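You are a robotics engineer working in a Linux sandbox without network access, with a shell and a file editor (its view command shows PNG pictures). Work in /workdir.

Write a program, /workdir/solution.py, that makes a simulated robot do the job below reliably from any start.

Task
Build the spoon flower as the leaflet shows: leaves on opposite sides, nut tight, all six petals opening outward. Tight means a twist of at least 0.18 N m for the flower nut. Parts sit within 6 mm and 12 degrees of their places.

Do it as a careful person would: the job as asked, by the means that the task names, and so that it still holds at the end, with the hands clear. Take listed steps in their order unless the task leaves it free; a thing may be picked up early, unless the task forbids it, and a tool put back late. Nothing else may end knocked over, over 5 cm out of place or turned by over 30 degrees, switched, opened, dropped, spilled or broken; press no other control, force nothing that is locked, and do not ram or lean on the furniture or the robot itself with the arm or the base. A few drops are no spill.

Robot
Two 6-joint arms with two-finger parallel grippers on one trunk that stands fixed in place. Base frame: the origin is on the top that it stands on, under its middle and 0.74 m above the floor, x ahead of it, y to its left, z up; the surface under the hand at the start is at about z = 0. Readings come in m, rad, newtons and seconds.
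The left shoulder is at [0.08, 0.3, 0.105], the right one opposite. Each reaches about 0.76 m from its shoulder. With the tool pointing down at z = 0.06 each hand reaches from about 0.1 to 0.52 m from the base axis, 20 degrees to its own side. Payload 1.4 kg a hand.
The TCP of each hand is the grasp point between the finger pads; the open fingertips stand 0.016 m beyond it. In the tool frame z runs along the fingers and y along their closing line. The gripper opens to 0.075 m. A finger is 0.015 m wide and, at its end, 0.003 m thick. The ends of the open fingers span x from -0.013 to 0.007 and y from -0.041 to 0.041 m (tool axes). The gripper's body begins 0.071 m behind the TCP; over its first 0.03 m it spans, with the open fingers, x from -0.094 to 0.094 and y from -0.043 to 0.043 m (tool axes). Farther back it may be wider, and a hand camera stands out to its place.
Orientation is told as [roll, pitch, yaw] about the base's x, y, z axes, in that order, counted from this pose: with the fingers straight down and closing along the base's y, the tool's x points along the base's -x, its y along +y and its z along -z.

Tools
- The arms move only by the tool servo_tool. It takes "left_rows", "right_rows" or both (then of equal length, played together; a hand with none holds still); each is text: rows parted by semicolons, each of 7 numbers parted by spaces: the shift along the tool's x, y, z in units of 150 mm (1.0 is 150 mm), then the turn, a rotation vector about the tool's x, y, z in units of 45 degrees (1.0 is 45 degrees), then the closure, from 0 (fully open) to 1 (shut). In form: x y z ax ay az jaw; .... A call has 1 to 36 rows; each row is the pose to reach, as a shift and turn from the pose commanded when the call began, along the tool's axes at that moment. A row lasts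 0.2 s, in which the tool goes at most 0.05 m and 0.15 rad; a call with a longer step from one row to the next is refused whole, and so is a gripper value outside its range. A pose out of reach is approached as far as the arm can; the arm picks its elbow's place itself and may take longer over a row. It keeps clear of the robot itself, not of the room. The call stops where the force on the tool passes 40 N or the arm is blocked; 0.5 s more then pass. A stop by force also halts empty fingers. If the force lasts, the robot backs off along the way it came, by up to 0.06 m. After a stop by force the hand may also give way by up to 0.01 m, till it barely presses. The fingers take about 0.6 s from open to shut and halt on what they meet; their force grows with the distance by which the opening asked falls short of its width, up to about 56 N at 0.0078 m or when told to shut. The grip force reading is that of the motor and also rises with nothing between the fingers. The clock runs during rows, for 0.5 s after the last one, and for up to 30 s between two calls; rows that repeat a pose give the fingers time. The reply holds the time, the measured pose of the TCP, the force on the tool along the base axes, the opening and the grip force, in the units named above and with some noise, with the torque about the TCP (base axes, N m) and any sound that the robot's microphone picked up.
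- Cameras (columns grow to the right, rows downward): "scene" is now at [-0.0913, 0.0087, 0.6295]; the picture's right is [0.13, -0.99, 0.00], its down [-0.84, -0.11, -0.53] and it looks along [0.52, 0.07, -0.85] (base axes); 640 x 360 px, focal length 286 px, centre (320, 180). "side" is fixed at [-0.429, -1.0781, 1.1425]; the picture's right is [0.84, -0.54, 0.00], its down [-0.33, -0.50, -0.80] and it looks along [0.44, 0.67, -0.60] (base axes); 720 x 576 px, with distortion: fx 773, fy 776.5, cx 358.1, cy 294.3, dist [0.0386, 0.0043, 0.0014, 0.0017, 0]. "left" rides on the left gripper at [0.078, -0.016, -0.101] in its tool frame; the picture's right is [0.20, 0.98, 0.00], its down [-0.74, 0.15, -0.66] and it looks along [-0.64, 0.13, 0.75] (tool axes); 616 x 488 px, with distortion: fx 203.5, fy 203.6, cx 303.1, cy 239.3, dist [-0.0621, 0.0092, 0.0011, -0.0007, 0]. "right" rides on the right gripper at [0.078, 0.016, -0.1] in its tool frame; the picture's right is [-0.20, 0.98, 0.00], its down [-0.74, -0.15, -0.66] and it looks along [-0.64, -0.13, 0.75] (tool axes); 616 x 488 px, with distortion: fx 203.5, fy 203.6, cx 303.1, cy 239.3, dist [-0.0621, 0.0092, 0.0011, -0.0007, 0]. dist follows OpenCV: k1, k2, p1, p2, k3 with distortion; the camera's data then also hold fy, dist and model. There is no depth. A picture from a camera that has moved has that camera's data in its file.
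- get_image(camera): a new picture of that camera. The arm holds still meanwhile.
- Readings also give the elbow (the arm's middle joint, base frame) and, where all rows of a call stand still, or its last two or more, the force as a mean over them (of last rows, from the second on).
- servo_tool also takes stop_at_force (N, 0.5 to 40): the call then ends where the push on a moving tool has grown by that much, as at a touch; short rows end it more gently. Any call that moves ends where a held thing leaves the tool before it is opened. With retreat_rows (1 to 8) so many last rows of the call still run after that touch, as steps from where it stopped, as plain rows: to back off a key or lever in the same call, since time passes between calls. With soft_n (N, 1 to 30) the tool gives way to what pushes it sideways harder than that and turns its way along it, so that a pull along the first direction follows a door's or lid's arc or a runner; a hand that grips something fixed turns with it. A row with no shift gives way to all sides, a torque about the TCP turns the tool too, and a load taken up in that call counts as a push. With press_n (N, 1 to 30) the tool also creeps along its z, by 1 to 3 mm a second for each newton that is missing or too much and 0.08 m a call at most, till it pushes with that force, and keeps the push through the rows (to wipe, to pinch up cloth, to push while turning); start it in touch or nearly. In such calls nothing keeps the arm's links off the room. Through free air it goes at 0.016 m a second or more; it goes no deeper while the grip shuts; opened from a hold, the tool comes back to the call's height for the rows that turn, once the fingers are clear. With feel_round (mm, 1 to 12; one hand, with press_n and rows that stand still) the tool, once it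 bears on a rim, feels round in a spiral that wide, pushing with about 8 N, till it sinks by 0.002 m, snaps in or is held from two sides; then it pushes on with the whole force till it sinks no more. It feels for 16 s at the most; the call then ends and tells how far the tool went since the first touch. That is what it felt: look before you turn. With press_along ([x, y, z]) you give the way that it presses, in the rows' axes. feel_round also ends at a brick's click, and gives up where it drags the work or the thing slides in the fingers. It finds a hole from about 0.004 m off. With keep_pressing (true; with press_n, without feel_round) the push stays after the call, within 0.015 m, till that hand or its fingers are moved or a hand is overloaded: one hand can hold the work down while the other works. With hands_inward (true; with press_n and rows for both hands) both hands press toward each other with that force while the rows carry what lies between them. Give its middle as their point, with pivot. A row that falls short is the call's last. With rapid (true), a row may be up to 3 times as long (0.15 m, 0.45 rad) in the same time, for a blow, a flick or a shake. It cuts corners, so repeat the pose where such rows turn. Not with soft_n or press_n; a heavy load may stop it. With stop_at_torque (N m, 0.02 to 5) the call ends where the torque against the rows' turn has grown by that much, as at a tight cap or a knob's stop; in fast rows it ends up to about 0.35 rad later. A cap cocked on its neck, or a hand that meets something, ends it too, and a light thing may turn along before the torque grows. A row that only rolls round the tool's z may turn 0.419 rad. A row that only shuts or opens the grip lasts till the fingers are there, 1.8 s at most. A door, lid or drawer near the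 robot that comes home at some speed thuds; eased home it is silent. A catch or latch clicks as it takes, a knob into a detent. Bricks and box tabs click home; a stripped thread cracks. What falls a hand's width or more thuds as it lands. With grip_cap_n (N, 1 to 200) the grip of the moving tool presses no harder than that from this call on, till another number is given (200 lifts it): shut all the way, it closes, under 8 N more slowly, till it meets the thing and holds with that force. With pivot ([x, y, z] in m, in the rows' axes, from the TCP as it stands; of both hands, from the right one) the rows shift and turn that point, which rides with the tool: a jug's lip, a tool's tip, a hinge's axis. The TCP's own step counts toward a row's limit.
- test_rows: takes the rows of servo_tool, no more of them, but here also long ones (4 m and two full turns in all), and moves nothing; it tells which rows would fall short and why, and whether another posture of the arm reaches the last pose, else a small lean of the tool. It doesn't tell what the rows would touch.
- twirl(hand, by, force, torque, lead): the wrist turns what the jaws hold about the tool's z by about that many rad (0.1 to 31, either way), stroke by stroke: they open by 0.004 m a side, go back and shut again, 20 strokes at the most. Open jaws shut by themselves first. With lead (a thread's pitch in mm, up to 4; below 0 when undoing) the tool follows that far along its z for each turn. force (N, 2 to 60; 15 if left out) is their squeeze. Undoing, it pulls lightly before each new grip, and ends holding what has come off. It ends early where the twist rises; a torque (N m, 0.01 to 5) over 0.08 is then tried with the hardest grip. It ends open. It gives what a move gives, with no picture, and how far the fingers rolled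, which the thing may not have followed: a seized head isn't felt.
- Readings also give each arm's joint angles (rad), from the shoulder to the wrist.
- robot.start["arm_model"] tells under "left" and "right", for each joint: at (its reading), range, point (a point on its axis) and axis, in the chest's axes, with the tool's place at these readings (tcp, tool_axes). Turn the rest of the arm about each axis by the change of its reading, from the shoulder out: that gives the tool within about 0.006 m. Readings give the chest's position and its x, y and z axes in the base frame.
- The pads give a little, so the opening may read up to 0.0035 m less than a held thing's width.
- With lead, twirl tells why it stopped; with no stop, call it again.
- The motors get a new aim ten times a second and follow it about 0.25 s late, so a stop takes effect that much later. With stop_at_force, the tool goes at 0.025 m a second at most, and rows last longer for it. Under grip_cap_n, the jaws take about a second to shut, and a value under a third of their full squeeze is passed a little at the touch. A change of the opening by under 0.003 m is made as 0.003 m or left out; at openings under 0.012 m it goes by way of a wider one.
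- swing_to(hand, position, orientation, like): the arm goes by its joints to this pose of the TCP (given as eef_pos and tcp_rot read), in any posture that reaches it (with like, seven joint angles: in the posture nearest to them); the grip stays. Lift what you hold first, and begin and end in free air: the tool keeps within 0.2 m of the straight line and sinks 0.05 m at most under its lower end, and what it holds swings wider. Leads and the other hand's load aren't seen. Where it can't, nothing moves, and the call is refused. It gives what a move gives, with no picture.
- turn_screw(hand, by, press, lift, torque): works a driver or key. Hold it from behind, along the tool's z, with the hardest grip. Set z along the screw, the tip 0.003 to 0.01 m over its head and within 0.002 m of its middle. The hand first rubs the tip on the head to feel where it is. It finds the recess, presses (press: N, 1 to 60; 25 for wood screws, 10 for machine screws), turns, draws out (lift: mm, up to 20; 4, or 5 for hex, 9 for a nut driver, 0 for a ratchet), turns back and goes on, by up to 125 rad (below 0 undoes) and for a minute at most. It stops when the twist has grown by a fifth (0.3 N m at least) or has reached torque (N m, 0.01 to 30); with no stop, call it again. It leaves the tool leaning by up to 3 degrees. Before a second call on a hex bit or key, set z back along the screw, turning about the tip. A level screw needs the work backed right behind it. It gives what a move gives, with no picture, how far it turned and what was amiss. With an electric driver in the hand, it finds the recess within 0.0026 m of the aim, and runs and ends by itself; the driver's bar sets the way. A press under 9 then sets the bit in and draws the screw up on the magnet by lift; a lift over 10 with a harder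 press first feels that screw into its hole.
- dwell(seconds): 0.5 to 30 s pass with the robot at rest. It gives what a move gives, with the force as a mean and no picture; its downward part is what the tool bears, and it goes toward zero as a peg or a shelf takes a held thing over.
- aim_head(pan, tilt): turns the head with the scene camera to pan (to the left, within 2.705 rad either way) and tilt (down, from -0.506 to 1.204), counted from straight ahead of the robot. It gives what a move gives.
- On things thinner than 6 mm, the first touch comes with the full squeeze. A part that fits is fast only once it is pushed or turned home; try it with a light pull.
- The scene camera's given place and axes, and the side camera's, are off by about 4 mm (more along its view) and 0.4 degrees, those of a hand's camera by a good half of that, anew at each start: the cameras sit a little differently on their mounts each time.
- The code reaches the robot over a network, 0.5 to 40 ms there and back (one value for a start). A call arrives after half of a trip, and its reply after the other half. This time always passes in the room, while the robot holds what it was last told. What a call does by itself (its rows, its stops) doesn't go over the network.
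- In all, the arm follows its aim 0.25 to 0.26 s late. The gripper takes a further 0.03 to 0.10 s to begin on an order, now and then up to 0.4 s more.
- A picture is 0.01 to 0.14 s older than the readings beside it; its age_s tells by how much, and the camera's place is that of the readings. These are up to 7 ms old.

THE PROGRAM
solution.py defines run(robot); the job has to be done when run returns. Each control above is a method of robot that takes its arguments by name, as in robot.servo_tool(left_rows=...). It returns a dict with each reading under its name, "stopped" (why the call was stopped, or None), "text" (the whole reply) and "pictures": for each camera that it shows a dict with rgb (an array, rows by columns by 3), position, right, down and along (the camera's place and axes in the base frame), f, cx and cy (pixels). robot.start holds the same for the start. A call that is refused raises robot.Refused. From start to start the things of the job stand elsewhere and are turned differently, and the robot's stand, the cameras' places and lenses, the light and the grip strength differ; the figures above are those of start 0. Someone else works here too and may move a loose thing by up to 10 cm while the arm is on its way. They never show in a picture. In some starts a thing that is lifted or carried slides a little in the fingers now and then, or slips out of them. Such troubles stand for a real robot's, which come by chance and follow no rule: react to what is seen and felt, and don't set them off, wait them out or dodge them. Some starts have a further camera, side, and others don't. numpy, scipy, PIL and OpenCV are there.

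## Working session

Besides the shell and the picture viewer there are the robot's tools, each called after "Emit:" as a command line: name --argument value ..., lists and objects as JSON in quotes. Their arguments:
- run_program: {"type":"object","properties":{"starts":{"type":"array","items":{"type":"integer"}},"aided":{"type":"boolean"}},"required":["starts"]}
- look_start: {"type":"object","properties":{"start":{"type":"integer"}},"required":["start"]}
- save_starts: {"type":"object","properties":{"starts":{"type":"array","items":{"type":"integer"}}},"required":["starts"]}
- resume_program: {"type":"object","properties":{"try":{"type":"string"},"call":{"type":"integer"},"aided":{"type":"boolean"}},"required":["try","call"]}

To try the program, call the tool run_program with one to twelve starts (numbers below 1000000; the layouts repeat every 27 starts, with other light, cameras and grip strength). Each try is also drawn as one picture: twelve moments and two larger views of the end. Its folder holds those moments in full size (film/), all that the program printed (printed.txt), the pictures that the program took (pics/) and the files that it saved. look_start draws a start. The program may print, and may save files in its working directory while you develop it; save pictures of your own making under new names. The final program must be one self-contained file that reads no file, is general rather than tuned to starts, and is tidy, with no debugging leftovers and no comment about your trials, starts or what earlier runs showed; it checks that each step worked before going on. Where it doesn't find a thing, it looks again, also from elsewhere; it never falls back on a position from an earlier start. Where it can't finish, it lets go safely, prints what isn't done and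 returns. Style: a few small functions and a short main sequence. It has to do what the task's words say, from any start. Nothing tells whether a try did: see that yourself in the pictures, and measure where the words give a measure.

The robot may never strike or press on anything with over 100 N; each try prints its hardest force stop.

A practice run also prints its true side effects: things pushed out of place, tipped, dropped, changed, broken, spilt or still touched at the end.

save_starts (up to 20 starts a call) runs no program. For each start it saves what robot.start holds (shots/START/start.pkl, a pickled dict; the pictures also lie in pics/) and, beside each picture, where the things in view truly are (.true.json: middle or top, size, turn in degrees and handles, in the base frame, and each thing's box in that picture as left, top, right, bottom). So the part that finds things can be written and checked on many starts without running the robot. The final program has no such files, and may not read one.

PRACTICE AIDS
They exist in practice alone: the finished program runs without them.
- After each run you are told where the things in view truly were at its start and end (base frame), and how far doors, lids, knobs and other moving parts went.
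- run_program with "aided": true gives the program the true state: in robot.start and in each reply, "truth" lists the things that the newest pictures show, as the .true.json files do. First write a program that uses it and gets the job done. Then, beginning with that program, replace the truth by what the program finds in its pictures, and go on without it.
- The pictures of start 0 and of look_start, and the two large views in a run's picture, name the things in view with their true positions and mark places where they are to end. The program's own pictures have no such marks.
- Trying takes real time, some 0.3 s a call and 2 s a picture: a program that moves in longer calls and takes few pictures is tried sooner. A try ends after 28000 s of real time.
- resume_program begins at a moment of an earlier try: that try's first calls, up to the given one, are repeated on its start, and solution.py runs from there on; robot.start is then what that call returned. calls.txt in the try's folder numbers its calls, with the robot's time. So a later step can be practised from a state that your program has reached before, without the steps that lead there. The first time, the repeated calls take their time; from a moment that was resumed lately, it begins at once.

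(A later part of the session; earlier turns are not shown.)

Emit:
run_program --starts '[118,120,123,124,126,131,134,111,112]' --aided true

```text
start 118: the program ran to its end; ended at 4735 s after 1738 calls; force stops 0; side effects: none; picture: runs/058_start118/film.png
truly, at the start (base frame, m): stem sleeve middle [0.505, -0.051, 0.028], turned 0.0 degrees; stem sleeve middle [0.185, 0.138, 0.018], turned -33.0 degrees; stem sleeve middle [0.137, 0.056, 0.018], turned 21.0 degrees; spoon leaf middle [0.141, -0.029, 0.012], turned -136.0 degrees; spoon leaf middle [0.411, -0.04, 0.027], turned -157.0 degrees; petal holder middle [0.472, -0.259, 0.009], turned 16.0 degrees; centre disc middle [0.239, -0.238, 0.004], turned 17.0 degrees; spoon petal middle [0.251, 0.307, 0.013], turned -115.0 degrees; spoon petal middle [0.321, 0.21, 0.007], turned -95.0 degrees; spoon petal middle [0.393, 0.26, 0.013], turned -80.0 degrees; spoon petal middle [0.254, 0.15, 0.003], turned -164.0 degrees; spoon petal middle [0.441, 0.38, 0.007], turned 33.0 degrees; spoon petal middle [0.468, 0.06, 0.003], turned 27.0 degrees; flower nut middle [0.239, 0.051, 0.013], turned 65.0 degrees; spool nut middle [0.38, -0.4, 0.098], turned -90.0 degrees; petal board middle [0.355, 0.287, 0.012], turned -92.0 degrees
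truly, at the end (base frame, m): stem sleeve middle [0.36, 0.096, 0.134], turned 42.0 degrees; stem sleeve middle [0.36, 0.095, 0.038], turned 41.0 degrees; stem sleeve middle [0.36, 0.096, 0.086], turned 94.0 degrees; spoon leaf middle [0.36, 0.057, 0.079], turned -90.0 degrees; spoon leaf middle [0.361, 0.134, 0.127], turned 88.0 degrees; petal holder middle [0.36, 0.095, 0.161], turned -35.0 degrees; centre disc middle [0.359, 0.096, 0.174], turned 35.0 degrees; spoon petal middle [0.357, 0.051, 0.193], turned -95.0 degrees; spoon petal middle [0.364, 0.139, 0.193], turned 85.0 degrees; spoon petal middle [0.324, 0.12, 0.193], turned 145.0 degrees; spoon petal middle [0.399, 0.114, 0.193], turned 25.0 degrees; spoon petal middle [0.32, 0.076, 0.193], turned -155.0 degrees; spoon petal middle [0.396, 0.07, 0.193], turned -35.0 degrees; flower nut middle [0.36, 0.095, 0.191], turned 12.0 degrees; spool nut middle [0.38, -0.4, 0.098], turned -90.0 degrees; roller guard middle [0.368, -0.53, 0.106], turned -90.0 degrees
Trouble: the holder is no longer where it was.
The flower is built.

start 120: the program ran to its end; ended at 5630 s after 2073 calls; force stops 0; side effects: none; picture: runs/058_start120/film.png
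truly, at the start (base frame, m): stem sleeve middle [0.191, 0.136, 0.018], turned 139.0 degrees; stem sleeve middle [0.225, 0.03, 0.018], turned -152.0 degrees; stem sleeve middle [0.119, -0.048, 0.018], turned 29.0 degrees; spoon leaf middle [0.289, -0.057, 0.029], turned -116.0 degrees; spoon leaf middle [0.347, -0.241, 0.012], turned 8.0 degrees; petal holder middle [0.423, -0.097, 0.019], turned -138.0 degrees; centre disc middle [0.412, -0.166, 0.014], turned 75.0 degrees; spoon petal middle [0.407, 0.169, 0.003], turned -18.0 degrees; spoon petal middle [0.096, 0.045, 0.003], turned 166.0 degrees; spoon petal middle [0.365, 0.392, 0.0], turned -95.0 degrees; spoon petal middle [0.14, 0.365, 0.003], turned -54.0 degrees; spoon petal middle [0.512, 0.337, 0.003], turned -23.0 degrees; spoon petal middle [0.441, 0.089, 0.003], turned -154.0 degrees; flower nut middle [0.215, 0.072, 0.013], turned -20.0 degrees; spool nut middle [0.33, -0.4, 0.098], turned -90.0 degrees; petal board middle [0.32, 0.28, 0.012], turned -90.0 degrees
truly, at the end (base frame, m): stem sleeve middle [0.31, 0.096, 0.086], turned 97.0 degrees; stem sleeve middle [0.31, 0.095, 0.038], turned -136.0 degrees; stem sleeve middle [0.31, 0.096, 0.134], turned 94.0 degrees; spoon leaf middle [0.31, 0.056, 0.079], turned -90.0 degrees; spoon leaf middle [0.311, 0.134, 0.127], turned 89.0 degrees; petal holder middle [0.31, 0.095, 0.161], turned -93.0 degrees; centre disc middle [0.31, 0.094, 0.174], turned 136.0 degrees; spoon petal middle [0.347, 0.071, 0.193], turned -33.0 degrees; spoon petal middle [0.307, 0.051, 0.193], turned -93.0 degrees; spoon petal middle [0.313, 0.139, 0.193], turned 87.0 degrees; spoon petal middle [0.271, 0.075, 0.193], turned -153.0 degrees; spoon petal middle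 [0.349, 0.115, 0.193], turned 27.0 degrees; spoon petal middle [0.273, 0.119, 0.193], turned 147.0 degrees; flower nut middle [0.31, 0.095, 0.191], turned -110.0 degrees; spool nut middle [0.33, -0.4, 0.098], turned -90.0 degrees; roller guard middle [0.318, -0.53, 0.106], turned -90.0 degrees
Trouble: the petal is not in the left hand as it should be.
Trouble: the petal is not in the left hand as it should be.
The flower is built.

start 123: the program ran to its end; ended at 4827 s after 1713 calls; force stops 0; side effects: none; picture: runs/058_start123/film.png
truly, at the start (base frame, m): stem sleeve middle [0.097, -0.033, 0.018], turned 138.0 degrees; stem sleeve middle [0.508, 0.127, 0.018], turned 164.0 degrees; stem sleeve middle [0.492, 0.061, 0.018], turned 29.0 degrees; spoon leaf middle [0.151, 0.062, 0.012], turned -84.0 degrees; spoon leaf middle [0.344, -0.037, 0.022], turned -43.0 degrees; petal holder middle [0.453, -0.229, 0.009], turned 160.0 degrees; centre disc middle [0.458, 0.137, 0.004], turned 25.0 degrees; spoon petal middle [0.434, 0.273, 0.013], turned -159.0 degrees; spoon petal middle [0.302, 0.177, 0.007], turned -79.0 degrees; spoon petal middle [0.47, 0.221, 0.013], turned 51.0 degrees; spoon petal middle [0.166, -0.022, 0.003], turned -111.0 degrees; spoon petal middle [0.292, 0.38, 0.003], turned -178.0 degrees; spoon petal middle [0.25, 0.086, 0.003], turned -105.0 degrees; flower nut middle [0.355, -0.245, 0.013], turned 81.0 degrees; spool nut middle [0.38, -0.4, 0.098], turned -90.0 degrees; petal board middle [0.366, 0.259, 0.012], turned -88.0 degrees
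truly, at the end (base frame, m): stem sleeve middle [0.324, 0.11, 0.091], turned -124.0 degrees; stem sleeve middle [0.327, 0.105, 0.139], turned -157.0 degrees; stem sleeve middle [0.323, 0.115, 0.044], turned 8.0 degrees; spoon leaf middle [0.343, 0.077, 0.08], turned -61.0 degrees; spoon leaf middle [0.308, 0.14, 0.136], turned 118.0 degrees; petal holder middle [0.327, 0.102, 0.166], turned -62.0 degrees; centre disc middle [0.327, 0.1, 0.178], turned 124.0 degrees; spoon petal middle [0.433, 0.273, 0.013], turned -159.0 degrees; spoon petal middle [0.298, 0.178, 0.007], turned -121.0 degrees; spoon petal middle [0.47, 0.222, 0.013], turned 51.0 degrees; spoon petal middle [0.348, 0.06, 0.193], turned -61.0 degrees; spoon petal middle [0.292, 0.38, 0.003], turned -178.0 degrees; spoon petal middle [0.35, 0.137, 0.201], turned 58.0 degrees; flower nut middle [0.328, 0.099, 0.195], turned -161.0 degrees; spool nut middle [0.38, -0.4, 0.098], turned -90.0 degrees; roller guard middle [0.368, -0.53, 0.106], turned -90.0 degrees
Trouble: the holder is no longer where it was.
Trouble: the left arm stopped in row 7 (left hand): the held thing left the tool; the commanded pose is now the measured one.
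Trouble: the petal is not in its place.
dev stop

start 124: the program ran to its end; ended at 5065 s after 1896 calls; force stops 0; side effects: none; picture: runs/058_start124/film.png
truly, at the start (base frame, m): stem sleeve middle [0.273, -0.001, 0.018], turned 112.0 degrees; stem sleeve middle [0.437, 0.13, 0.018], turned -124.0 degrees; stem sleeve middle [0.196, -0.125, 0.018], turned -50.0 degrees; spoon leaf middle [0.217, -0.039, 0.013], turned 4.0 degrees; spoon leaf middle [0.471, -0.147, 0.022], turned 130.0 degrees; petal holder middle [0.464, 0.047, 0.009], turned -165.0 degrees; centre disc middle [0.278, -0.271, 0.004], turned 42.0 degrees; spoon petal middle [0.145, 0.189, 0.003], turned 98.0 degrees; spoon petal middle [0.207, 0.114, 0.003], turned 0.0 degrees; spoon petal middle [0.308, 0.316, 0.007], turned 14.0 degrees; spoon petal middle [0.279, 0.112, 0.003], turned -35.0 degrees; spoon petal middle [0.516, 0.285, 0.007], turned 42.0 degrees; spoon petal middle [0.433, 0.221, 0.013], turned 139.0 degrees; flower nut middle [0.186, 0.047, 0.013], turned -173.0 degrees; petal board middle [0.378, 0.233, 0.012], turned -90.0 degrees; spool nut middle [0.38, -0.45, 0.098], turned -90.0 degrees
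truly, at the end (base frame, m): stem sleeve middle [0.359, 0.045, 0.086], turned 90.0 degrees; stem sleeve middle [0.359, 0.046, 0.134], turned -40.0 degrees; stem sleeve middle [0.359, 0.045, 0.038], turned -69.0 degrees; spoon leaf middle [0.359, 0.007, 0.079], turned -90.0 degrees; spoon leaf middle [0.36, 0.084, 0.127], turned 89.0 degrees; petal holder middle [0.359, 0.045, 0.161], turned -153.0 degrees; centre disc middle [0.359, 0.045, 0.174], turned 100.0 degrees; spoon petal middle [0.398, 0.065, 0.193], turned 27.0 degrees; spoon petal middle [0.358, 0.001, 0.193], turned -93.0 degrees; spoon petal middle [0.396, 0.021, 0.193], turned -33.0 degrees; spoon petal middle [0.32, 0.025, 0.193], turned -153.0 degrees; spoon petal middle [0.361, 0.089, 0.193], turned 87.0 degrees; spoon petal middle [0.323, 0.069, 0.193], turned 147.0 degrees; flower nut middle [0.36, 0.045, 0.191], turned -148.0 degrees; spool nut middle [0.38, -0.45, 0.098], turned -90.0 degrees; wire spool middle [0.38, -0.45, 0.068], turned -90.0 degrees
Trouble: the disc is no longer where it was.
Trouble: the petal is not in the left hand as it should be.
The flower is built.

start 126: the program ran to its end; ended at 4950 s after 1798 calls; force stops 0; side effects: none; picture: runs/058_start126/film.png
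truly, at the start (base frame, m): stem sleeve middle [0.268, 0.182, 0.018], turned -38.0 degrees; stem sleeve middle [0.412, -0.146, 0.018], turned -136.0 degrees; stem sleeve middle [0.377, 0.008, 0.028], turned -74.0 degrees; spoon leaf middle [0.306, -0.118, 0.012], turned 95.0 degrees; spoon leaf middle [0.13, 0.084, 0.012], turned 162.0 degrees; petal holder middle [0.474, 0.023, 0.019], turned -139.0 degrees; centre disc middle [0.169, -0.04, 0.004], turned 53.0 degrees; spoon petal middle [0.198, 0.195, 0.003], turned 75.0 degrees; spoon petal middle [0.239, 0.307, 0.007], turned -125.0 degrees; spoon petal middle [0.176, 0.449, 0.003], turned 63.0 degrees; spoon petal middle [0.475, 0.197, 0.003], turned 52.0 degrees; spoon petal middle [0.332, 0.299, 0.007], turned -130.0 degrees; spoon petal middle [0.486, 0.278, 0.003], turned -4.0 degrees; flower nut middle [0.13, 0.018, 0.013], turned 9.0 degrees; spool nut middle [0.38, -0.3, 0.098], turned -90.0 degrees; wire spool middle [0.38, -0.3, 0.068], turned -90.0 degrees
truly, at the end (base frame, m): stem sleeve middle [0.36, 0.195, 0.086], turned -14.0 degrees; stem sleeve middle [0.36, 0.196, 0.134], turned -145.0 degrees; stem sleeve middle [0.359, 0.195, 0.038], turned 6.0 degrees; spoon leaf middle [0.363, 0.234, 0.127], turned 85.0 degrees; spoon leaf middle [0.358, 0.157, 0.079], turned -93.0 degrees; petal holder middle [0.36, 0.195, 0.161], turned -39.0 degrees; centre disc middle [0.359, 0.195, 0.174], turned -5.0 degrees; spoon petal middle [0.325, 0.222, 0.193], turned 141.0 degrees; spoon petal middle [0.401, 0.21, 0.193], turned 21.0 degrees; spoon petal middle [0.365, 0.239, 0.193], turned 81.0 degrees; spoon petal middle [0.394, 0.167, 0.193], turned -39.0 degrees; spoon petal middle [0.353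, 0.152, 0.193], turned -99.0 degrees; spoon petal middle [0.318, 0.18, 0.193], turned -159.0 degrees; flower nut middle [0.36, 0.195, 0.191], turned -15.0 degrees; guard nut middle [0.368, -0.478, 0.108], turned -90.0 degrees; roller guard middle [0.368, -0.43, 0.106], turned -90.0 degrees
Trouble: the nut is no longer where it was.
Trouble: the petal is not in the left hand as it should be.
The flower is built.

start 131: the program ran to its end; ended at 5251 s after 1791 calls; force stops 0; side effects: none; picture: runs/058_start131/film.png
truly, at the start (base frame, m): stem sleeve middle [0.504, 0.181, 0.018], turned 0.0 degrees; stem sleeve middle [0.408, 0.177, 0.018], turned 167.0 degrees; stem sleeve middle [0.131, -0.164, 0.018], turned 34.0 degrees; spoon leaf middle [0.361, -0.224, 0.012], turned -173.0 degrees; spoon leaf middle [0.375, -0.094, 0.023], turned 62.0 degrees; petal holder middle [0.465, -0.002, 0.019], turned 115.0 degrees; centre disc middle [0.26, 0.159, 0.004], turned 58.0 degrees; spoon petal middle [0.517, 0.36, 0.004], turned -71.0 degrees; spoon petal middle [0.34, 0.337, 0.014], turned -173.0 degrees; spoon petal middle [0.186, -0.021, 0.003], turned -169.0 degrees; spoon petal middle [0.142, 0.081, 0.003], turned -42.0 degrees; spoon petal middle [0.469, 0.109, 0.003], turned 131.0 degrees; spoon petal middle [0.217, 0.23, 0.01], turned -6.0 degrees; flower nut middle [0.177, -0.135, 0.013], turned 5.0 degrees; spool nut middle [0.38, -0.4, 0.098], turned -90.0 degrees; petal board middle [0.374, 0.289, 0.012], turned -91.0 degrees
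truly, at the end (base frame, m): stem sleeve middle [0.36, 0.095, 0.134], turned -29.0 degrees; stem sleeve middle [0.36, 0.096, 0.086], turned 145.0 degrees; stem sleeve middle [0.359, 0.096, 0.038], turned 136.0 degrees; spoon leaf middle [0.36, 0.134, 0.127], turned 90.0 degrees; spoon leaf middle [0.36, 0.056, 0.079], turned -90.0 degrees; petal holder middle [0.36, 0.095, 0.161], turned -91.0 degrees; centre disc middle [0.359, 0.096, 0.174], turned -30.0 degrees; spoon petal middle [0.517, 0.36, 0.004], turned -71.0 degrees; spoon petal middle [0.34, 0.337, 0.014], turned -173.0 degrees; spoon petal middle [0.186, -0.021, 0.003], turned -169.0 degrees; spoon petal middle [0.142, 0.081, 0.003], turned -42.0 degrees; spoon petal middle [0.469, 0.109, 0.003], turned 131.0 degrees; spoon petal middle [0.217, 0.23, 0.01], turned -6.0 degrees; flower nut middle [0.205, 0.323, 0.012], turned -3.0 degrees; stem parts board middle [0.375, -0.085, 0.011], turned -90.0 degrees; flower stand middle [0.36, 0.095, 0.095], turned -90.0 degrees
Trouble: the right arm stopped in row 10 (right hand): the held thing left the tool; the commanded pose is now the measured one.
Trouble: the holder is not in the left hand as it should be.
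Trouble: the holder is not in the left hand as it should be.
Trouble: the left arm does not reach that far.
Trouble: the nut cannot be mounted as the hand holds it.
Trouble: there is no nut that can be taken.
Trouble: there is no nut that can be taken.
dev stop

start 134: the program ran to its end; ended at 4562 s after 1707 calls; force stops 0; side effects: none; picture: runs/058_start134/film.png
truly, at the start (base frame, m): stem sleeve middle [0.166, 0.228, 0.018], turned -87.0 degrees; stem sleeve middle [0.471, 0.226, 0.018], turned 69.0 degrees; spoon leaf middle [0.286, 0.142, 0.028], turned -29.0 degrees; spoon leaf middle [0.418, 0.013, 0.021], turned 147.0 degrees; petal holder middle [0.44, 0.137, 0.019], turned -91.0 degrees; centre disc middle [0.194, -0.024, 0.004], turned -127.0 degrees; spoon petal middle [0.182, 0.336, 0.003], turned 160.0 degrees; spoon petal middle [0.404, 0.457, 0.013], turned -61.0 degrees; spoon petal middle [0.156, 0.476, 0.003], turned -122.0 degrees; spoon petal middle [0.522, 0.546, 0.007], turned -49.0 degrees; spoon petal middle [0.204, 0.539, 0.003], turned 112.0 degrees; spoon petal middle [0.47, 0.335, 0.003], turned 152.0 degrees; flower nut middle [0.244, 0.27, 0.013], turned 77.0 degrees; roller guard middle [0.368, -0.33, 0.106], turned -90.0 degrees; shaft nut middle [0.368, -0.33, 0.082], turned -90.0 degrees; pressure yoke middle [0.395, -0.33, 0.06], turned -90.0 degrees
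truly, at the end (base frame, m): stem sleeve middle [0.36, 0.295, 0.134], turned -5.0 degrees; stem sleeve middle [0.36, 0.295, 0.086], turned 71.0 degrees; stem sleeve middle [0.36, 0.295, 0.038], turned 135.0 degrees; spoon leaf middle [0.392, 0.274, 0.079], turned -33.0 degrees; spoon leaf middle [0.328, 0.317, 0.127], turned 145.0 degrees; petal holder middle [0.36, 0.295, 0.161], turned -98.0 degrees; centre disc middle [0.361, 0.295, 0.174], turned -114.0 degrees; spoon petal middle [0.365, 0.338, 0.193], turned 82.0 degrees; spoon petal middle [0.395, 0.268, 0.193], turned -38.0 degrees; spoon petal middle [0.401, 0.311, 0.193], turned 22.0 degrees; spoon petal middle [0.354, 0.252, 0.193], turned -98.0 degrees; spoon petal middle [0.319, 0.278, 0.193], turned -158.0 degrees; spoon petal middle [0.325, 0.321, 0.193], turned 142.0 degrees; flower nut middle [0.36, 0.295, 0.191], turned -28.0 degrees; guard nut middle [0.368, -0.378, 0.108], turned -90.0 degrees; roller guard middle [0.368, -0.33, 0.106], turned -90.0 degrees
Trouble: the petal is not in the left hand as it should be.
The flower is built.

start 111: the program ran to its end; ended at 5909 s after 2139 calls; force stops 0; side effects: none; picture: runs/058_start111/film.png
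truly, at the start (base frame, m): stem sleeve middle [0.412, -0.257, 0.018], turned 81.0 degrees; stem sleeve middle [0.169, -0.241, 0.018], turned -133.0 degrees; stem sleeve middle [0.104, 0.003, 0.018], turned -78.0 degrees; spoon leaf middle [0.455, -0.047, 0.022], turned -81.0 degrees; spoon leaf middle [0.378, -0.093, 0.022], turned 107.0 degrees; petal holder middle [0.355, -0.237, 0.009], turned -85.0 degrees; centre disc middle [0.527, -0.145, 0.009], turned -175.0 degrees; spoon petal middle [0.16, -0.031, 0.003], turned -139.0 degrees; spoon petal middle [0.592, 0.352, 0.003], turned 122.0 degrees; spoon petal middle [0.498, 0.381, 0.003], turned 159.0 degrees; spoon petal middle [0.177, 0.338, 0.003], turned 16.0 degrees; spoon petal middle [0.186, 0.065, 0.003], turned 59.0 degrees; spoon petal middle [0.464, 0.129, 0.003], turned -21.0 degrees; flower nut middle [0.186, 0.134, 0.013], turned -84.0 degrees; spool nut middle [0.38, -0.4, 0.098], turned -90.0 degrees; petal board middle [0.37, 0.28, 0.012], turned -90.0 degrees
truly, at the end (base frame, m): stem sleeve middle [0.359, 0.096, 0.086], turned -58.0 degrees; stem sleeve middle [0.36, 0.095, 0.038], turned -37.0 degrees; spoon leaf middle [0.363, 0.134, 0.127], turned 85.0 degrees; spoon leaf middle [0.358, 0.057, 0.079], turned -93.0 degrees; petal holder middle [0.36, 0.095, 0.161], turned -99.0 degrees; centre disc middle [0.359, 0.095, 0.174], turned 45.0 degrees; spoon petal middle [0.319, 0.08, 0.193], turned -159.0 degrees; spoon petal middle [0.326, 0.123, 0.193], turned 141.0 degrees; spoon petal middle [0.498, 0.381, 0.003], turned 159.0 degrees; spoon petal middle [0.394, 0.068, 0.193], turned -39.0 degrees; spoon petal middle [0.364, 0.139, 0.193], turned 81.0 degrees; spoon petal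 middle [0.189, 0.216, 0.003], turned -151.0 degrees; flower nut middle [0.36, 0.095, 0.191], turned -180.0 degrees; petal board middle [0.37, 0.28, 0.012], turned -90.0 degrees; flower stand middle [0.36, 0.095, 0.095], turned -90.0 degrees; flower leaflet middle [0.653, -0.028, 0.133], turned -91.0 degrees
Trouble: the petal is not in the left hand as it should be.
Trouble: the petal is not in the left hand as it should be.
Trouble: the left arm stopped in row 16 (left hand): the held thing left the tool; the commanded pose is now the measured one.
Trouble: the petal is not in the right hand as it should be.
Trouble: the petal is not in the right hand as it should be.
dev stop

start 112: the program ran to its end; ended at 5910 s after 2087 calls; force stops 0; side effects: none; picture: runs/058_start112/film.png
truly, at the start (base frame, m): stem sleeve middle [0.397, -0.006, 0.018], turned -118.0 degrees; stem sleeve middle [0.395, -0.064, 0.018], turned -141.0 degrees; stem sleeve middle [0.306, -0.009, 0.018], turned 102.0 degrees; spoon leaf middle [0.126, 0.098, 0.012], turned -110.0 degrees; spoon leaf middle [0.472, 0.174, 0.032], turned -24.0 degrees; petal holder middle [0.335, 0.072, 0.019], turned -172.0 degrees; centre disc middle [0.15, 0.205, 0.004], turned 56.0 degrees; spoon petal middle [0.47, 0.309, 0.003], turned -60.0 degrees; spoon petal middle [0.16, 0.352, 0.003], turned -89.0 degrees; spoon petal middle [0.371, 0.437, 0.014], turned -147.0 degrees; spoon petal middle [0.401, 0.583, 0.003], turned 173.0 degrees; spoon petal middle [0.259, 0.536, 0.012], turned -13.0 degrees; spoon petal middle [0.181, 0.44, 0.003], turned 59.0 degrees; flower nut middle [0.197, 0.594, 0.013], turned -91.0 degrees; roller guard middle [0.368, -0.33,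 0.106], turned -90.0 degrees; shaft nut middle [0.368, -0.33, 0.082], turned -90.0 degrees
truly, at the end (base frame, m): stem sleeve middle [0.36, 0.294, 0.038], turned -102.0 degrees; stem sleeve middle [0.36, 0.295, 0.134], turned -132.0 degrees; stem sleeve middle [0.359, 0.295, 0.086], turned 124.0 degrees; spoon leaf middle [0.36, 0.257, 0.079], turned -90.0 degrees; spoon leaf middle [0.361, 0.334, 0.127], turned 88.0 degrees; petal holder middle [0.36, 0.295, 0.161], turned -93.0 degrees; centre disc middle [0.36, 0.295, 0.174], turned 171.0 degrees; spoon petal middle [0.399, 0.315, 0.193], turned 27.0 degrees; spoon petal middle [0.322, 0.318, 0.193], turned 147.0 degrees; spoon petal middle [0.159, -0.088, 0.003], turned 128.0 degrees; spoon petal middle [0.363, 0.338, 0.193], turned 87.0 degrees; spoon petal middle [0.396, 0.271, 0.193], turned -33.0 degrees; spoon petal middle [0.355, 0.251, 0.193], turned -93.0 degrees; flower nut middle [0.36, 0.295, 0.191], turned 163.0 degrees; petal board middle [0.372, 0.481, 0.012], turned -90.0 degrees; guard nut middle [0.368, -0.378, 0.108], turned -90.0 degrees
Trouble: there is no leaf that can be taken.
Trouble: the petal is not in the left hand as it should be.
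Trouble: the petal is not in the left hand as it should be.
Trouble: the petal is not in the left hand as it should be.
dev stop
```

```bash
cd /workdir; for r in runs/058_*; do echo "== $r"; grep -E "FAILED|STOP|SURVEY|MISSING|END|False|Trace|hook" $r/log.txt | cut -c1-230; done
```

```text
== runs/058_start111
  795 c187 v57 SURVEY stand [358.4   95.28   0.24] yaw -92 ho63/1/0 pe71/1/0 pe69/1/0 pe69/1/0 pe66/0/0 pe65/1/0 pe52/1/0 le78/1/-0 le76/1/-0 sl78/1/0 sl77/0/0 sl77/0/0 di71/1/-2 nu78/0/0 789
 2131 c1066 v157 STOP servo_tool stopped in row 5 (left hand): the torque grew by the amount asked; the commanded pose is now the measured one {'left_contact_force': [-0.6, 0.5, -0.3], 'left_wrist_torque': [-0.01, 0.01, -0.14], 'l
 2682 c1413 v224 FAILED in close_on the petal is not in the left hand as it should be ['close_on', 'check_hold'] [65 61] []
 3125 c1563 v266 SURVEY stand [358.4   95.28   0.24] yaw -92 pe71/1/0 pe65/0/0 pe60/0/0 420
 3389 c1698 v287 FAILED in close_on the petal is not in the left hand as it should be ['close_on', 'check_hold'] [59 58] []
 3405 c1705 v287 STOP servo_tool stopped in row 16 (left hand): the held thing left the tool; the commanded pose is now the measured one {'left_contact_force': [0.7, 1.1, 1.2], 'left_wrist_torque': [-0.05, 0.03, -0.03], 'left_fing
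 3406 c1706 v287 FAILED in put the left arm stopped in row 16 (left hand): the held thing left the tool; the commanded pose is now the measured one ['put', '_ghook', 'glide', 'wiggle', '_shook', 'send'] [] []
 3796 c1829 v325 SURVEY stand [358.4   95.28   0.24] yaw -92 pe72/1/0 pe63/0/1 379
 3834 c1851 v326 FAILED in close_on the petal is not in the right hand as it should be ['close_on', 'check_hold'] [70 71] []
 4196 c1985 v366 SURVEY stand [358.4   95.28   0.24] yaw -92 pe70/1/0 pe65/1/0 358
 4232 c2009 v367 FAILED in close_on the petal is not in the right hand as it should be ['close_on', 'check_hold'] [67 68] []
 4501 c2140 v404 END [0, 1, 2, 3, 4, 5, 6, 7, 8, 9, 10, 11] True cpu 803 MB 454
== runs/058_start112
  988 c236 v73 SURVEY stand [357.52 295.45   0.27] yaw -89 ho61/1/0 pe70/1/0 pe69/1/0 pe69/1/0 pe65/0/0 pe65/1/-1 pe64/2/0 le81/1/-0 sl75/1/0 sl73/1/0 sl73/1/0 di77/1/0 nu77/1/0 981
  988 c236 v73 MISSING leaf 1
 1311 c468 v101 FAILED in fetch there is no leaf that can be taken ['fetch'] [] []
 1733 c597 v143 SURVEY stand [357.52 295.45   0.27] yaw -89 ho62/1/0 pe70/1/0 pe70/1/0 pe68/1/0 pe67/1/0 pe66/2/-3 pe63/2/0 le73/1/0 sl76/1/0 di76/2/0 nu74/1/0 419
 2481 c1061 v195 STOP servo_tool stopped in row 5 (left hand): the torque grew by the amount asked; the commanded pose is now the measured one {'left_contact_force': [-0.9, 0.4, -0.1], 'left_wrist_torque': [0.02, 0.01, -0.15], 'le
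 3074 c1439 v264 FAILED in close_on the petal is not in the left hand as it should be ['close_on', 'check_hold'] [46 42] []
 3497 c1585 v304 SURVEY stand [357.52 295.45   0.27] yaw -89 pe67/1/0 pe63/1/2 pe61/2/0 397
 3757 c1716 v325 FAILED in close_on the petal is not in the left hand as it should be ['close_on', 'check_hold'] [65 65] []
 4126 c1854 v363 SURVEY stand [357.52 295.45   0.27] yaw -89 pe70/1/0 pe68/1/0 338
 4335 c1978 v382 FAILED in close_on the petal is not in the left hand as it should be ['close_on', 'check_hold'] [74 75] []
 4501 c2088 v413 END [0, 1, 2, 3, 4, 5, 6, 7, 8, 9, 10, 11, 12] True cpu 851 MB 523
== runs/058_start118
  787 c146 v45 SURVEY stand [357.97  94.76   0.21] yaw -92 ho59/2/0 pe76/1/0 pe75/1/0 pe72/0/1 pe72/1/-0 pe70/1/0 pe68/0/0 le79/1/-0 le78/0/-1 sl81/1/0 sl77/0/0 sl77/1/0 di84/2/0 nu83/0/0 780
 1373 c570 v94 FAILED in close_on the holder is no longer where it was ['close_on'] [10 9] []
 1776 c692 v134 SURVEY stand [357.97  94.76   0.21] yaw -92 ho57/2/0 pe74/1/0 pe73/1/0 pe72/0/0 pe69/2/-0 pe68/1/0 pe66/1/0 di84/2/0 nu85/0/0 398
 2299 c1005 v162 STOP servo_tool stopped in row 6 (left hand): the torque grew by the amount asked; the commanded pose is now the measured one {'left_contact_force': [0.9, 1.1, 1.1], 'left_wrist_torque': [-0.06, -0.02, -0.12], 'le
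 3653 c1738 v300 END [0, 1, 2, 3, 4, 5, 6, 7, 8, 9, 10, 11, 12, 13] True cpu 558 MB 421
== runs/058_start120
  777 c126 v43 SURVEY stand [308.15  94.99   0.17] yaw -91 ho62/0/0 pe72/1/0 pe71/1/1 pe69/1/0 pe66/0/0 pe64/0/-0 pe62/0/0 le78/0/0 le78/1/-0 sl82/0/0 sl80/1/0 sl80/0/0 di82/1/0 nu83/0/0 771
 2029 c925 v133 STOP servo_tool stopped in row 8 (left hand): the torque grew by the amount asked; the commanded pose is now the measured one {'left_contact_force': [-0.1, 0.2, -0.1], 'left_wrist_torque': [0.02, 0.0, -0.17], 'left
 2738 c1354 v204 FAILED in close_on the petal is not in the left hand as it should be ['close_on', 'check_hold'] [61 61] []
 3141 c1502 v244 SURVEY stand [308.15  94.99   0.17] yaw -91 pe73/1/0 pe69/0/0 pe60/1/1 382
 3650 c1762 v291 FAILED in close_on the petal is not in the left hand as it should be ['close_on', 'check_hold'] [73 73] []
 4047 c1906 v331 SURVEY stand [308.15  94.99   0.17] yaw -91 pe66/1/0 381
 4331 c2073 v359 END [0, 1, 2, 3, 4, 5, 6, 7, 8, 9, 10, 11, 12, 13] True cpu 678 MB 439
== runs/058_start123
  808 c140 v47 SURVEY stand [357.75  94.31   0.14] yaw -88 ho50/1/0 pe73/1/0 pe72/0/0 pe66/1/0 pe65/1/0 pe65/1/0 pe61/1/0 le78/1/-0 le76/1/-0 sl76/0/0 sl75/0/0 sl75/0/0 di75/1/0 nu85/1/0 801
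 1500 c647 v110 FAILED in close_on the holder is no longer where it was ['close_on'] [7 9] []
 1928 c782 v152 SURVEY stand [357.75  94.31   0.14] yaw -88 ho54/1/0 pe80/1/0 pe79/1/0 pe68/1/0 pe67/1/0 pe66/1/-0 pe63/2/1 di68/0/0 nu85/1/0 425
 2132 c935 v172 STOP servo_tool stopped in row 7 (left hand): the held thing left the tool; the commanded pose is now the measured one {'left_contact_force': [-0.4, -0.6, -0.1], 'left_wrist_torque': [-0.01, 0.02, 0.01], 'left_fing
 2132 c936 v172 FAILED in bring the left arm stopped in row 7 (left hand): the held thing left the tool; the commanded pose is now the measured one ['bring', 'move', 'follow', 'travel', '_shook', 'send'] [] []
 2411 c1049 v210 SURVEY stand [357.75  94.31   0.14] yaw -88 pe78/1/0 pe77/1/0 pe69/1/0 pe67/1/0 pe65/1/1 pe64/1/1 nu74/1/-0 277
 2803 c1254 v220 STOP servo_tool stopped in row 4 (left hand): the torque grew by the amount asked; the commanded pose is now the measured one {'left_contact_force': [-0.5, 0.2, 1.8], 'left_wrist_torque': [0.01, -0.03, -0.13], 'le
 3298 c1482 v267   confirm 9 False [27 28 25 25 27 26 28 26]  true-seen [ 1.36  0.43 -2.41] yaw 29.0/28 tilt 4/0.0
 3298 c1482 v267 FAILED in mount the petal is not in its place ['mount'] [] []
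 4525 c1714 v337 END [0, 1, 2, 3, 4, 5, 6, 7, 8] True cpu 1163 MB 487
== runs/058_start124
  763 c131 v43 SURVEY stand [359.02  43.7    0.18] yaw -90 ho54/1/0 pe74/1/0 pe73/1/0 pe71/1/0 pe69/0/0 pe68/0/1 pe67/1/0 le79/1/-1 le77/0/-0 sl79/1/0 sl77/1/0 sl72/0/0 di82/1/0 nu84/1/0 757
 1493 c643 v98 FAILED in close_on the disc is no longer where it was ['close_on'] [5 5] []
 1863 c762 v136 SURVEY stand [359.02  43.7    0.18] yaw -90 pe76/1/0 pe73/1/0 pe73/0/-0 pe72/1/0 pe72/1/0 pe67/0/0 di86/1/0 nu85/1/0 367
 2303 c1008 v158 STOP servo_tool stopped in row 5 (left hand): the torque grew by the amount asked; the commanded pose is now the measured one {'left_contact_force': [-0.9, 0.9, 0.8], 'left_wrist_torque': [-0.06, 0.05, -0.16], 'le
 3407 c1628 v276 FAILED in close_on the petal is not in the left hand as it should be ['close_on', 'check_hold'] [55 59] []
 3801 c1748 v314 SURVEY stand [359.02  43.7    0.18] yaw -90 pe71/1/0 380
 4105 c1896 v344 END [0, 1, 2, 3, 4, 5, 6, 7, 8, 9, 10, 11, 12, 13] True cpu 657 MB 416
== runs/058_start126
  812 c147 v47 SURVEY stand [358.64 195.17   0.26] yaw -92 ho60/0/0 pe71/1/1 pe70/1/0 pe69/1/0 pe68/0/0 pe67/0/0 pe56/1/0 le79/0/-0 le72/0/-0 sl80/0/0 sl77/0/0 sl76/1/0 di78/1/0 nu81/0/0 806
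 1456 c624 v121 FAILED in close_on the nut is no longer where it was ['close_on'] [12 14] []
 1842 c745 v161 SURVEY stand [358.64 195.17   0.26] yaw -92 pe71/1/0 pe70/1/0 pe69/1/0 pe68/1/0 pe64/0/0 pe60/1/0 nu84/0/0 383
 2201 c942 v171 STOP servo_tool stopped in row 8 (left hand): the torque grew by the amount asked; the commanded pose is now the measured one {'left_contact_force': [0.0, 0.7, -0.9], 'left_wrist_torque': [0.09, -0.08, -0.14], 'lef
 3114 c1470 v269 FAILED in close_on the petal is not in the left hand as it should be ['close_on', 'check_hold'] [64 65] []
 3475 c1614 v307 SURVEY stand [358.64 195.17   0.26] yaw -92 pe67/1/0 341
 3825 c1798 v347 END [0, 1, 2, 3, 4, 5, 6, 7, 8, 9, 10, 11, 12, 13] True cpu 628 MB 421
== runs/058_start131
  720 c145 v47 SURVEY stand [358.44  95.49  -0.08] yaw -92 ho54/1/0 pe71/2/1 pe69/1/0 pe68/1/0 pe66/1/0 pe61/1/0 pe61/1/-0 le79/1/-0 le77/1/2 sl82/2/0 sl76/1/0 sl64/1/0 di81/1/0 nu81/1/0 715
 1164 c445 v82 STOP servo_tool stopped in row 10 (right hand): the held thing left the tool; the commanded pose is now the measured one {'left_contact_force': [0.0, -0.3, 0.5], 'left_wrist_torque': [0.02, 0.01, 0.01], 'left_finger
 1164 c446 v82 FAILED in put the right arm stopped in row 10 (right hand): the held thing left the tool; the commanded pose is now the measured one ['put', 'move', 'follow', 'travel', '_shook', 'send'] [] []
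 1523 c586 v124 SURVEY stand [358.44  95.49  -0.08] yaw -92 ho54/1/0 pe73/1/1 pe71/1/1 pe69/1/0 pe65/1/0 pe65/0/0 pe63/1/0 le78/1/-0 sl76/1/0 di79/1/0 nu84/1/0 356
 1790 c757 v149 FAILED in close_on the holder is not in the left hand as it should be ['close_on', 'check_hold'] [67 68] []
 2128 c898 v191 SURVEY stand [358.44  95.49  -0.08] yaw -92 ho58/1/0 pe72/1/1 pe71/1/1 pe69/1/0 pe65/1/0 pe64/1/-0 pe60/1/2 di73/1/0 nu80/1/0 323
 2160 c922 v192 FAILED in close_on the holder is not in the left hand as it should be ['close_on', 'check_hold'] [72 72] []
 2500 c1047 v232 SURVEY stand [358.44  95.49  -0.08] yaw -92 ho63/1/0 pe73/1/0 pe72/1/0 pe71/1/0 pe67/1/1 pe65/1/-0 pe62/1/0 di79/1/0 nu83/1/0 324
 2667 c1167 v258 FAILED in mount the left arm does not reach that far ['mount', '_ghook', 'glide', 'wiggle'] [] []
 3342 c1380 v326 SURVEY stand [358.44  95.49  -0.08] yaw -92 pe71/1/0 pe71/1/1 pe66/1/0 pe63/1/0 pe60/1/-0 pe57/1/0 nu82/1/0 669
 3342 c1380 v326 MISSING disc 1
 3431 c1419 v331 FAILED in measure the nut has swung in the grip ['measure'] [30 45 46 47 36 40 48 39] []
 3495 c1442 v337 FAILED in measure the nut has swung in the grip ['measure'] [42 35 45 39 37 45 45 48] []
 3548 c1457 v341 FAILED in bring the nut cannot be mounted as the hand holds it ['bring'] [] []
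 3983 c1581 v379 SURVEY stand [358.44  95.49  -0.08] yaw -92 pe77/1/1 pe73/2/1 pe71/1/0 pe68/1/0 pe66/2/-2 pe64/1/0 nu79/1/-0 385
 3988 c1581 v379 FAILED in fetch there is no nut that can be taken ['fetch'] [26 25 28 33 33 34 29 29] []
 4358 c1710 v420 SURVEY stand [358.44  95.49  -0.08] yaw -92 pe68/1/1 pe68/1/1 pe67/1/0 pe67/1/0 pe61/2/-0 pe60/1/0 nu80/1/-1 362
 4361 c1710 v420 FAILED in fetch there is no nut that can be taken ['fetch'] [30 32 29 31 32 31 29 30] []
 4500 c1792 v446 END [0, 1, 2, 3, 4, 5, 6] False cpu 1232 MB 519
== runs/058_start134
  765 c140 v43 SURVEY stand [359.05 295.98   0.06] yaw -89 ho59/1/0 pe69/1/0 pe69/1/0 pe67/1/0 pe66/1/0 pe64/2/1 pe63/0/0 le77/1/0 le77/1/0 sl83/0/0 sl77/1/0 sl76/1/0 di85/1/0 nu84/1/0 759
 1832 c813 v132 STOP servo_tool stopped in row 9 (left hand): the torque grew by the amount asked; the commanded pose is now the measured one {'left_contact_force': [-0.4, 0.7, 0.9], 'left_wrist_torque': [0.16, -0.01, -0.12], 'lef
 2804 c1439 v249 FAILED in close_on the petal is not in the left hand as it should be ['close_on', 'check_hold'] [50 61] []
 3225 c1578 v287 SURVEY stand [359.05 295.98   0.06] yaw -29 pe69/1/0 402
 3490 c1707 v313 END [0, 1, 2, 3, 4, 5, 6, 7, 8, 9, 10, 11, 12, 13] True cpu 463 MB 424
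```

```bash
cd /workdir && cat src/l_mount.py
```

```text
# ---------------------------------------------------------------- mounting parts

STEM_TOP, SOCKET_TOP = 189 * MM, 170 * MM
TURNS = {"sleeve": 18, "leaf": 1, "holder": 6, "disc": 18, "nut": 18, "petal": 1}    # in how many ways each part fits
NUT_RUN, STROKE = 7 * MM, 90 * DEG     # how far the nut runs down the thread, and how far one stroke turns it
TWEAKS = (shift(*np.r_[np.zeros((1, 3)), ring(1.2 * MM, 0, 6), ring(2 * MM, 0, 4, 0.5)].T)
          @ turn("z", np.array([0, 4, -4, 8, -8, 12, -12, 2, -2, 6, -6]) * DEG))
NUT_TILT = 30 * DEG                    # of the hand that turns it
TWIST = 0.25                           # N m; 0.18 counts as tight


def at_height(world, T, height):
    """The same poses at that height over the stand's foot."""
    return shift(z=world.stand.T[2, 3] + height - T[..., 2, 3]) @ T


def rim_of(world, kind, seat):
    """The pose in which a part first meets the stem or its socket."""
    return at_height(world, seat, SOCKET_TOP if kind == "petal" else STEM_TOP)


def release_gap(kind, width):
    return width + (SPARE / 2 if kind == "petal" else SPARE)


def room_to_mount(world, space, kind, seats, poses, width):
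    """The clearance with which the hand can bring the part to each seat in each grasp, and let go."""
    low = at_height(world, seats, np.maximum(seats[:, 2, 3] - world.stand.T[2, 3], 0.145))[:, None]
    above, gap = shift(z=12 * MM) @ rim_of(world, kind, seats)[:, None], release_gap(kind, width)
    stations = [(low @ poses, gap), (above @ poses, width)] + [(low @ poses @ shift(z=-back), gap) for back in (LIFT / 3, LIFT)]
    return room_along(space, stations)


def wishes_for(world, kind, seats):
    """The families of grasps in which a part can be mounted on one of these seats."""
    space = world.space(world.left, alone=True)
    rooms = [room_to_mount(world, space, kind, seats, choice.poses, choice.width).max(0) for choice in grasps(kind)]
    least = np.clip(np.concatenate(rooms).max() - 1.5 * MM, LEAST, 1.5 * MM)
    wishes = [choice.rated(room, least) for choice, room in zip(grasps(kind), rooms)]
    return [wanted for wanted in wishes if len(wanted.poses)]


def choose_sides(world):
    """Takes another pair of the stem's flats for the leaves if the arm cannot bring them to the leaflet's pair."""
    def merit(angle):
        seats = world.seat(LEAF) @ turn("z", np.array([[angle], [angle + np.pi]]))
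        return min(4 * MM, *[max([from_above("leaf", 20, wanted).best for wanted in wishes_for(world, "leaf", seat)] + [-1])
                             for seat in seats])

    world.stand.T = world.stand.T @ turn("z", max([0, 60 * DEG, -60 * DEG], key=merit))


def register(world, view, spot, screens):
    """Shifts the view so that it shows the flower around that spot where it is known to be."""
    def merit(start):
        met = shifted_edges(view, view.project(apply(start, points)), normals, reach)[1]
        return met.sum() - (norm(start - stand.T) / (2 * MM)) ** 2

    stand, ray = world.stand, spot - view.eye
    piece, reach = stand.shape.near(apply(inv(stand.T), spot)[0], 0.05), max(6, round(view.f[0] * 7 * MM / norm(ray)))
    points, normals = outline(piece, stand.T, view, screens)
    T = max(shift(*np.outer(unit(ray), np.arange(-6, 6.1, 1.5) * MM)) @ stand.T, key=merit)
    T, met = fit(piece, T, [view], [2.5 * MM] * 3 + [1e-5] * 3, (reach, 3, 2, 2, 1.5), screens, loose=0)
    view.T = stand.T @ inv(T) @ view.T
    return met.mean()


def lookout_posts(world, part, spot):
    """Poses of the right hand from which it sees, across the left camera's view, the spot where the part is to go in."""
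    left, right = world.arms
    camera, (count, size) = left.pose @ left.mount(), (2, 8 * MM) if part.kind == "petal" else (1, 0.03)
    plain, wary, posts = world.space(right), world.space(right), []
    hand = carry(shift(z=-5 * MM) @ left.pose, np.r_[guarded_balls("left", left.gap), part.load()[::5]] + [0, 0, 0, 8 * MM])
    wary.guarded = np.r_[wary.guarded, hand, np.c_[np.linspace(spot, camera[:3, 3], 12), np.zeros(12)]]
    hidden = count > 1 and not (unhidden(plain, spot, camera[:3, 3], size) and in_sight(left, camera[None], spot, MM))
    eyes = [] if hidden else [camera[:3, 3]]
    for _ in range(count):
        best, risky = (viewpoint(space, spot, eyes, (0, 0.85), size) for space in (wary, plain))
        T = (best if best[0] < 3 * risky[0] else risky)[1]
        if T is not None:
            posts.append(T)
            eyes.append((T @ right.mount())[:3, 3])
    return posts


def measure(world, part, posts):
    """Finds the held part's pose against the flower in the same pictures, and from it how the hand holds it."""
    left, right = world.arms
    views = [world.look(left)]
    for post in posts:
        with contextlib.suppress(Blocked):
            if norm(right.pose - post) > 0.1:
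                world.follow(right, right.joints(post))
            views.append(world.look(right))
    posts.reverse()
    pad, T, hand = left.pose @ PAD, left.pose @ part.hold, (hand_solids(left.gap), left.pose)
    seen = [register(world, view, T[:3, 3], [hand, (part.shape.solids, T)]) for view in views]
    options = dict(screens=[hand, (world.stand.shape.solids, world.stand.T)], loose=0.25 * MM, frame=pad)
    fine, turns = (5, 4, 3, 2, 2, 1.5, 1.5), np.array([0.01, 2 if part.kind == "petal" else 0.01, 0.01]) * DEG
    T, met = fit(part.shape, T, views, np.r_[[2 * MM] * 3, turns], fine, **options)
    if met.mean() < 0.57:       # it may have slid, swung or rocked between the pads
        spread = np.r_[4 * MM, 2 * MM, 4 * MM, turns + [0, 4 * DEG, 0]]
        fits = [best_fit(part.shape, swung(T, pad, (-24, -13, -6, 0, 6, 13, 24)), views, spread, (12, 7) + fine, **options)]
        if part.kind == "petal":
            fits.append(search(part.shape, T, views, np.repeat([1.2 * MM, 2.5 * DEG], 3), fine[1:], **options))
        slid = max(fits, key=lambda each: each[1].mean())
        T, met = slid if slid[1].mean() > met.mean() + 0.035 else (T, met)
    if max(seen) < 0.3 or met.mean() < 0.3:
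        raise Failed(f"the {part.kind} and the flower are not seen where they should be")
    if part.kind == "petal":    # what counts is where its tang is
        T = fit(part.shape.near(0, 22 * MM), T, views, [MM] * 3 + [1e-4] * 3, fine[-4:], options["screens"], 0.1 * MM)[0]
    change, part.hold = untwist(inv(T) @ left.pose @ part.hold), inv(left.pose) @ T
    if norm(change[3:]) > 9 * DEG:
        raise Failed(f"the {part.kind} has swung in the grip")
    return T


def enter(world, part, seat):
    """Lines the held part up over the stem or its socket, by sight, and starts it in."""
    def hand(height):
        return shift(z=height * MM) @ aim @ inv(part.hold)

    arm = world.left
    aim = rim = rim_of(world, part.kind, seat)
    arm.settle(hand(10))
    posts = lookout_posts(world, part, rim[:3, 3] + [0, 0, 5 * MM])
    measure(world, part, posts)
    for offset in np.r_[np.zeros((2, 3)), ring(1.3 * MM, 0, 4), ring(2 * MM, 0, 4, np.pi / 4)]:
        aim = rim @ shift(*offset)
        for _ in range(4):
            arm.settle(hand(4), 0.4 * MM, 4)
            if norm((measure(world, part, posts) - aim)[:2, 3]) < 0.8 * MM:
                break
        for start, depth in (4, -1.5), (-1.5, -3.5):
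            arm.glide(hand(start), hand(depth), 1.1 * MM)
            arm.press(hand(depth), aim[:3, 3], 1.5)
            x, y, z = (measure(world, part, posts) - rim)[:3, 3]
            if z < -2.3 * MM and np.hypot(x, y) < 3.2 * MM:
                return
            if z > -0.6 * MM:
                break
        arm.glide(arm.pose, shift(z=6 * MM - z) @ arm.pose, 3 * MM)
    raise Failed(f"the {part.kind} does not go in")


def lower(world, part, seat):
    """Takes the started part down as far as the hand has room. Where it catches, it is pressed, then shifted and twisted."""
    def hand(height):
        return shift(z=height) @ way[count - 1] @ tweak @ inv(part.hold)

    def left():
        return (arm.pose - hand(0))[2, 3]

    arm, gap = world.left, release_gap(part.kind, part.width)
    way = shift(z=np.arange((arm.pose @ part.hold - seat)[2, 3].clip(0), -1.5 * MM, -0.5 * MM)) @ seat
    poses = way @ inv(part.hold)
    room = room_along(world.space(arm, alone=True), [(poses, gap), (poses @ BACK, gap)])
    count = max(1, np.logical_and.accumulate((room > 2 * MM) | (way[:, 2, 3] > 0.145)).sum())
    world.make_room(arm, np.r_[poses[:count], poses[:count] @ BACK])
    for number, tweak in enumerate(TWEAKS):
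        if number:
            arm.glide(arm.pose, hand(left() + 3 * MM), 2 * MM)
        before = np.inf
        while 2.5 * MM < left() < before - 1.5 * MM:
            before = left()
            arm.glide(hand(before), hand(max(before - 7 * MM, 0)), 1.5 * MM)
            if left() > max(before - 3 * MM, 2.5 * MM):
                arm.press(hand(left() - MM), (arm.pose @ part.hold)[:3, 3], 2)
        if left() < 4.5 * MM:
            return
    raise Failed(f"the {part.kind} sticks")


def confirm(world, step, seat):
    """Looks whether the part of a step sits at that seat, if in doubt again from elsewhere, and notes what is seen."""
    kind, stand, views = STEPS[step][0], world.stand, []
    shape, middle = SHAPES[kind], apply(seat, SHAPES[kind].middle)[0]
    for _ in range(2):
        world.record(step, seat)
        fresh = look_closer(world, middle, 2, (0.15, 0.75), 0.035, views)
        world.record(step, None)
        for view in fresh:
            register(world, view, middle, [(shape.solids, seat)])
        views += fresh
        T, met = search(shape, seat, views, [0.5 * MM, 0.5 * MM, MM, 2 * DEG, 2 * DEG, 5 * DEG], (5, 5, 4, 3, 2, 2, 1.5),
                        [(stand.shape.solids, stand.T)])
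        if met.mean() > 0.4 and norm((T - seat)[:3, 3]) < 3.5 * MM:
            world.record(step, T if kind in BOWLS else seat @ turn("z", heading((inv(seat) @ T)[:3, 0])))
            return True
    return False


def bring(world, part, seats):
    """Takes the held part, from above and from outside, over the seat that suits the hand best, and returns that seat."""
    arm, kind, grasp = world.left, part.kind, inv(part.hold)
    space = world.space(arm, alone=True)
    room = room_to_mount(world, space, kind, seats, grasp, part.width)[:, 0]
    if room.max() < LEAST:
        raise Failed(f"the {kind} cannot be mounted as the hand holds it")
    seat = seats[(np.minimum(room, 5 * MM) - abs(arm.joints(seats @ grasp)[:, 4:]).sum(1) * MM).argmax()]
    way = rim_of(world, kind, seat) @ shift(*np.linspace([0, 0, 12], [18 * (kind == "petal"), 0, 36], 7).T * MM) @ grasp
    way = way[:max(1, np.logical_and.accumulate(room_along(space, [(way, part.width)]) > 1.5 * MM).sum())]
    world.make_room(arm, way)
    world.move(arm, way[-1])
    arm.glide(way[-1], way[0], 5 * MM)
    return seat


def mount(world, step):
    """Fetches the part of a step and puts it on the flower."""
    kind, arm = STEPS[step][0], world.left
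    seats = world.seat(step) @ turn("z", np.arange(TURNS[kind]) * 2 * np.pi / TURNS[kind])
    part = fetch(world, kind, wishes_for(world, kind, seats))
    if world.right.gap > 0.035:         # narrow, it can look on from nearer by
        world.open(world.right, 0.02)
    for attempt in range(3):
        if attempt or kind == "petal":
            inspect(world, part)
        seat = bring(world, part, seats)
        try:
            enter(world, part, seat)
            lower(world, part, seat)
            break
        except Failed:
            rise = (rim_of(world, kind, seat) - arm.pose @ part.hold)[2, 3] + 20 * MM
            arm.glide(arm.pose, shift(z=max(rise, 10 * MM)) @ arm.pose, 3 * MM)
            check_hold(arm, part)
            if attempt == 2:
                raise
    pose = arm.pose
    world.parts.remove(part)
    arm.grip(release_gap(kind, part.width))
    arm.glide(pose, pose @ BACK, 5 * MM)
    if not confirm(world, step, seat):
        raise Failed(f"the {kind} is not in its place")


def firm_stroke(arm, path, force):
    """Turns the nut in small steps, the first ones with open fingers, and returns the greatest twist that it met.
    That shows in how much more the last joint lags behind its command than in free air."""
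    lags, most = [], 0
    with contextlib.suppress(Failed):
        for q in path:
            if len(lags) == 4:
                arm.grip(0, force)
            arm.send([q] * 3)
            lags.append(abs(q[5] - arm.q[5]))
            if len(lags) > 5:
                most = max(most, (np.mean(lags[-2:]) - np.mean(lags[1:4])) * STIFFNESS[5] / np.cos(NUT_TILT))
            if most > TWIST:
                break
    return most


def tighten(world):
    """Runs the nut down with a light grip, stroke by stroke, and then twists it tight with a firmer one."""
    def hand(angle, sunk):
        return seat @ shift(z=-sunk) @ turn("z", start - angle) @ shift(z=19 * MM) @ pointing(0, NUT_TILT) @ inv(PAD)

    def swing(angle):
        reached = wrap(heading(hand(0, 0)[:3, 1]) - heading(arm.pose[:3, 1]))
        arm.wiggle(arm.joints(hand(np.linspace(reached, angle, 12), sunk)), fade=0)

    arm, seat, gap = world.left, world.seat(NUT), grasps("nut")[0].width + SPARE
    start = heading(apply(inv(seat), SHOULDER["left"])[0]) + np.pi + STROKE / 2
    world.open(arm, gap)
    world.park(world.right)
    world.move(arm, hand(STROKE / 2, 0) @ BACK)
    arm.glide(hand(STROKE / 2, 0) @ BACK, hand(STROKE / 2, 0), 4 * MM)
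    snug, twist_met, force = False, 0, 30
    for stroke in range(45):
        sunk = min(stroke * 0.3 * MM, NUT_RUN - MM)
        swing(0)
        arm.settle(hand(0, sunk), 1.2 * MM)
        angles = np.linspace(0, STROKE, 31)[1:]
        path = arm.joints(hand(angles, sunk + MM * angles / STROKE))
        if snug:
            twist_met = firm_stroke(arm, path, force)
            snug, force = twist_met > 0.1, force + 7 * (twist_met > 0.1)
        else:
            arm.grip(0, 20)
            try:
                arm.send(path[1::2], stop_at_torque=0.11)
            except Failed:
                snug = True
        arm.grip(gap)
        if twist_met > 0.9 * TWIST:
            break
    swing(STROKE / 2)
    arm.glide(hand(STROKE / 2, sunk), hand(STROKE / 2, sunk) @ BACK, 5 * MM)
    world.tight = twist_met > 0.9 * TWIST and confirm(world, NUT, shift(z=-NUT_RUN) @ seat)
    holder = world.stand.T @ world.built[HOLDER]
    if not world.tight:
        world.record(NUT, seat)
        raise Failed("the nut has not come tight on its seat")
    if not confirm(world, HOLDER, holder):
        world.record(HOLDER, holder)
```

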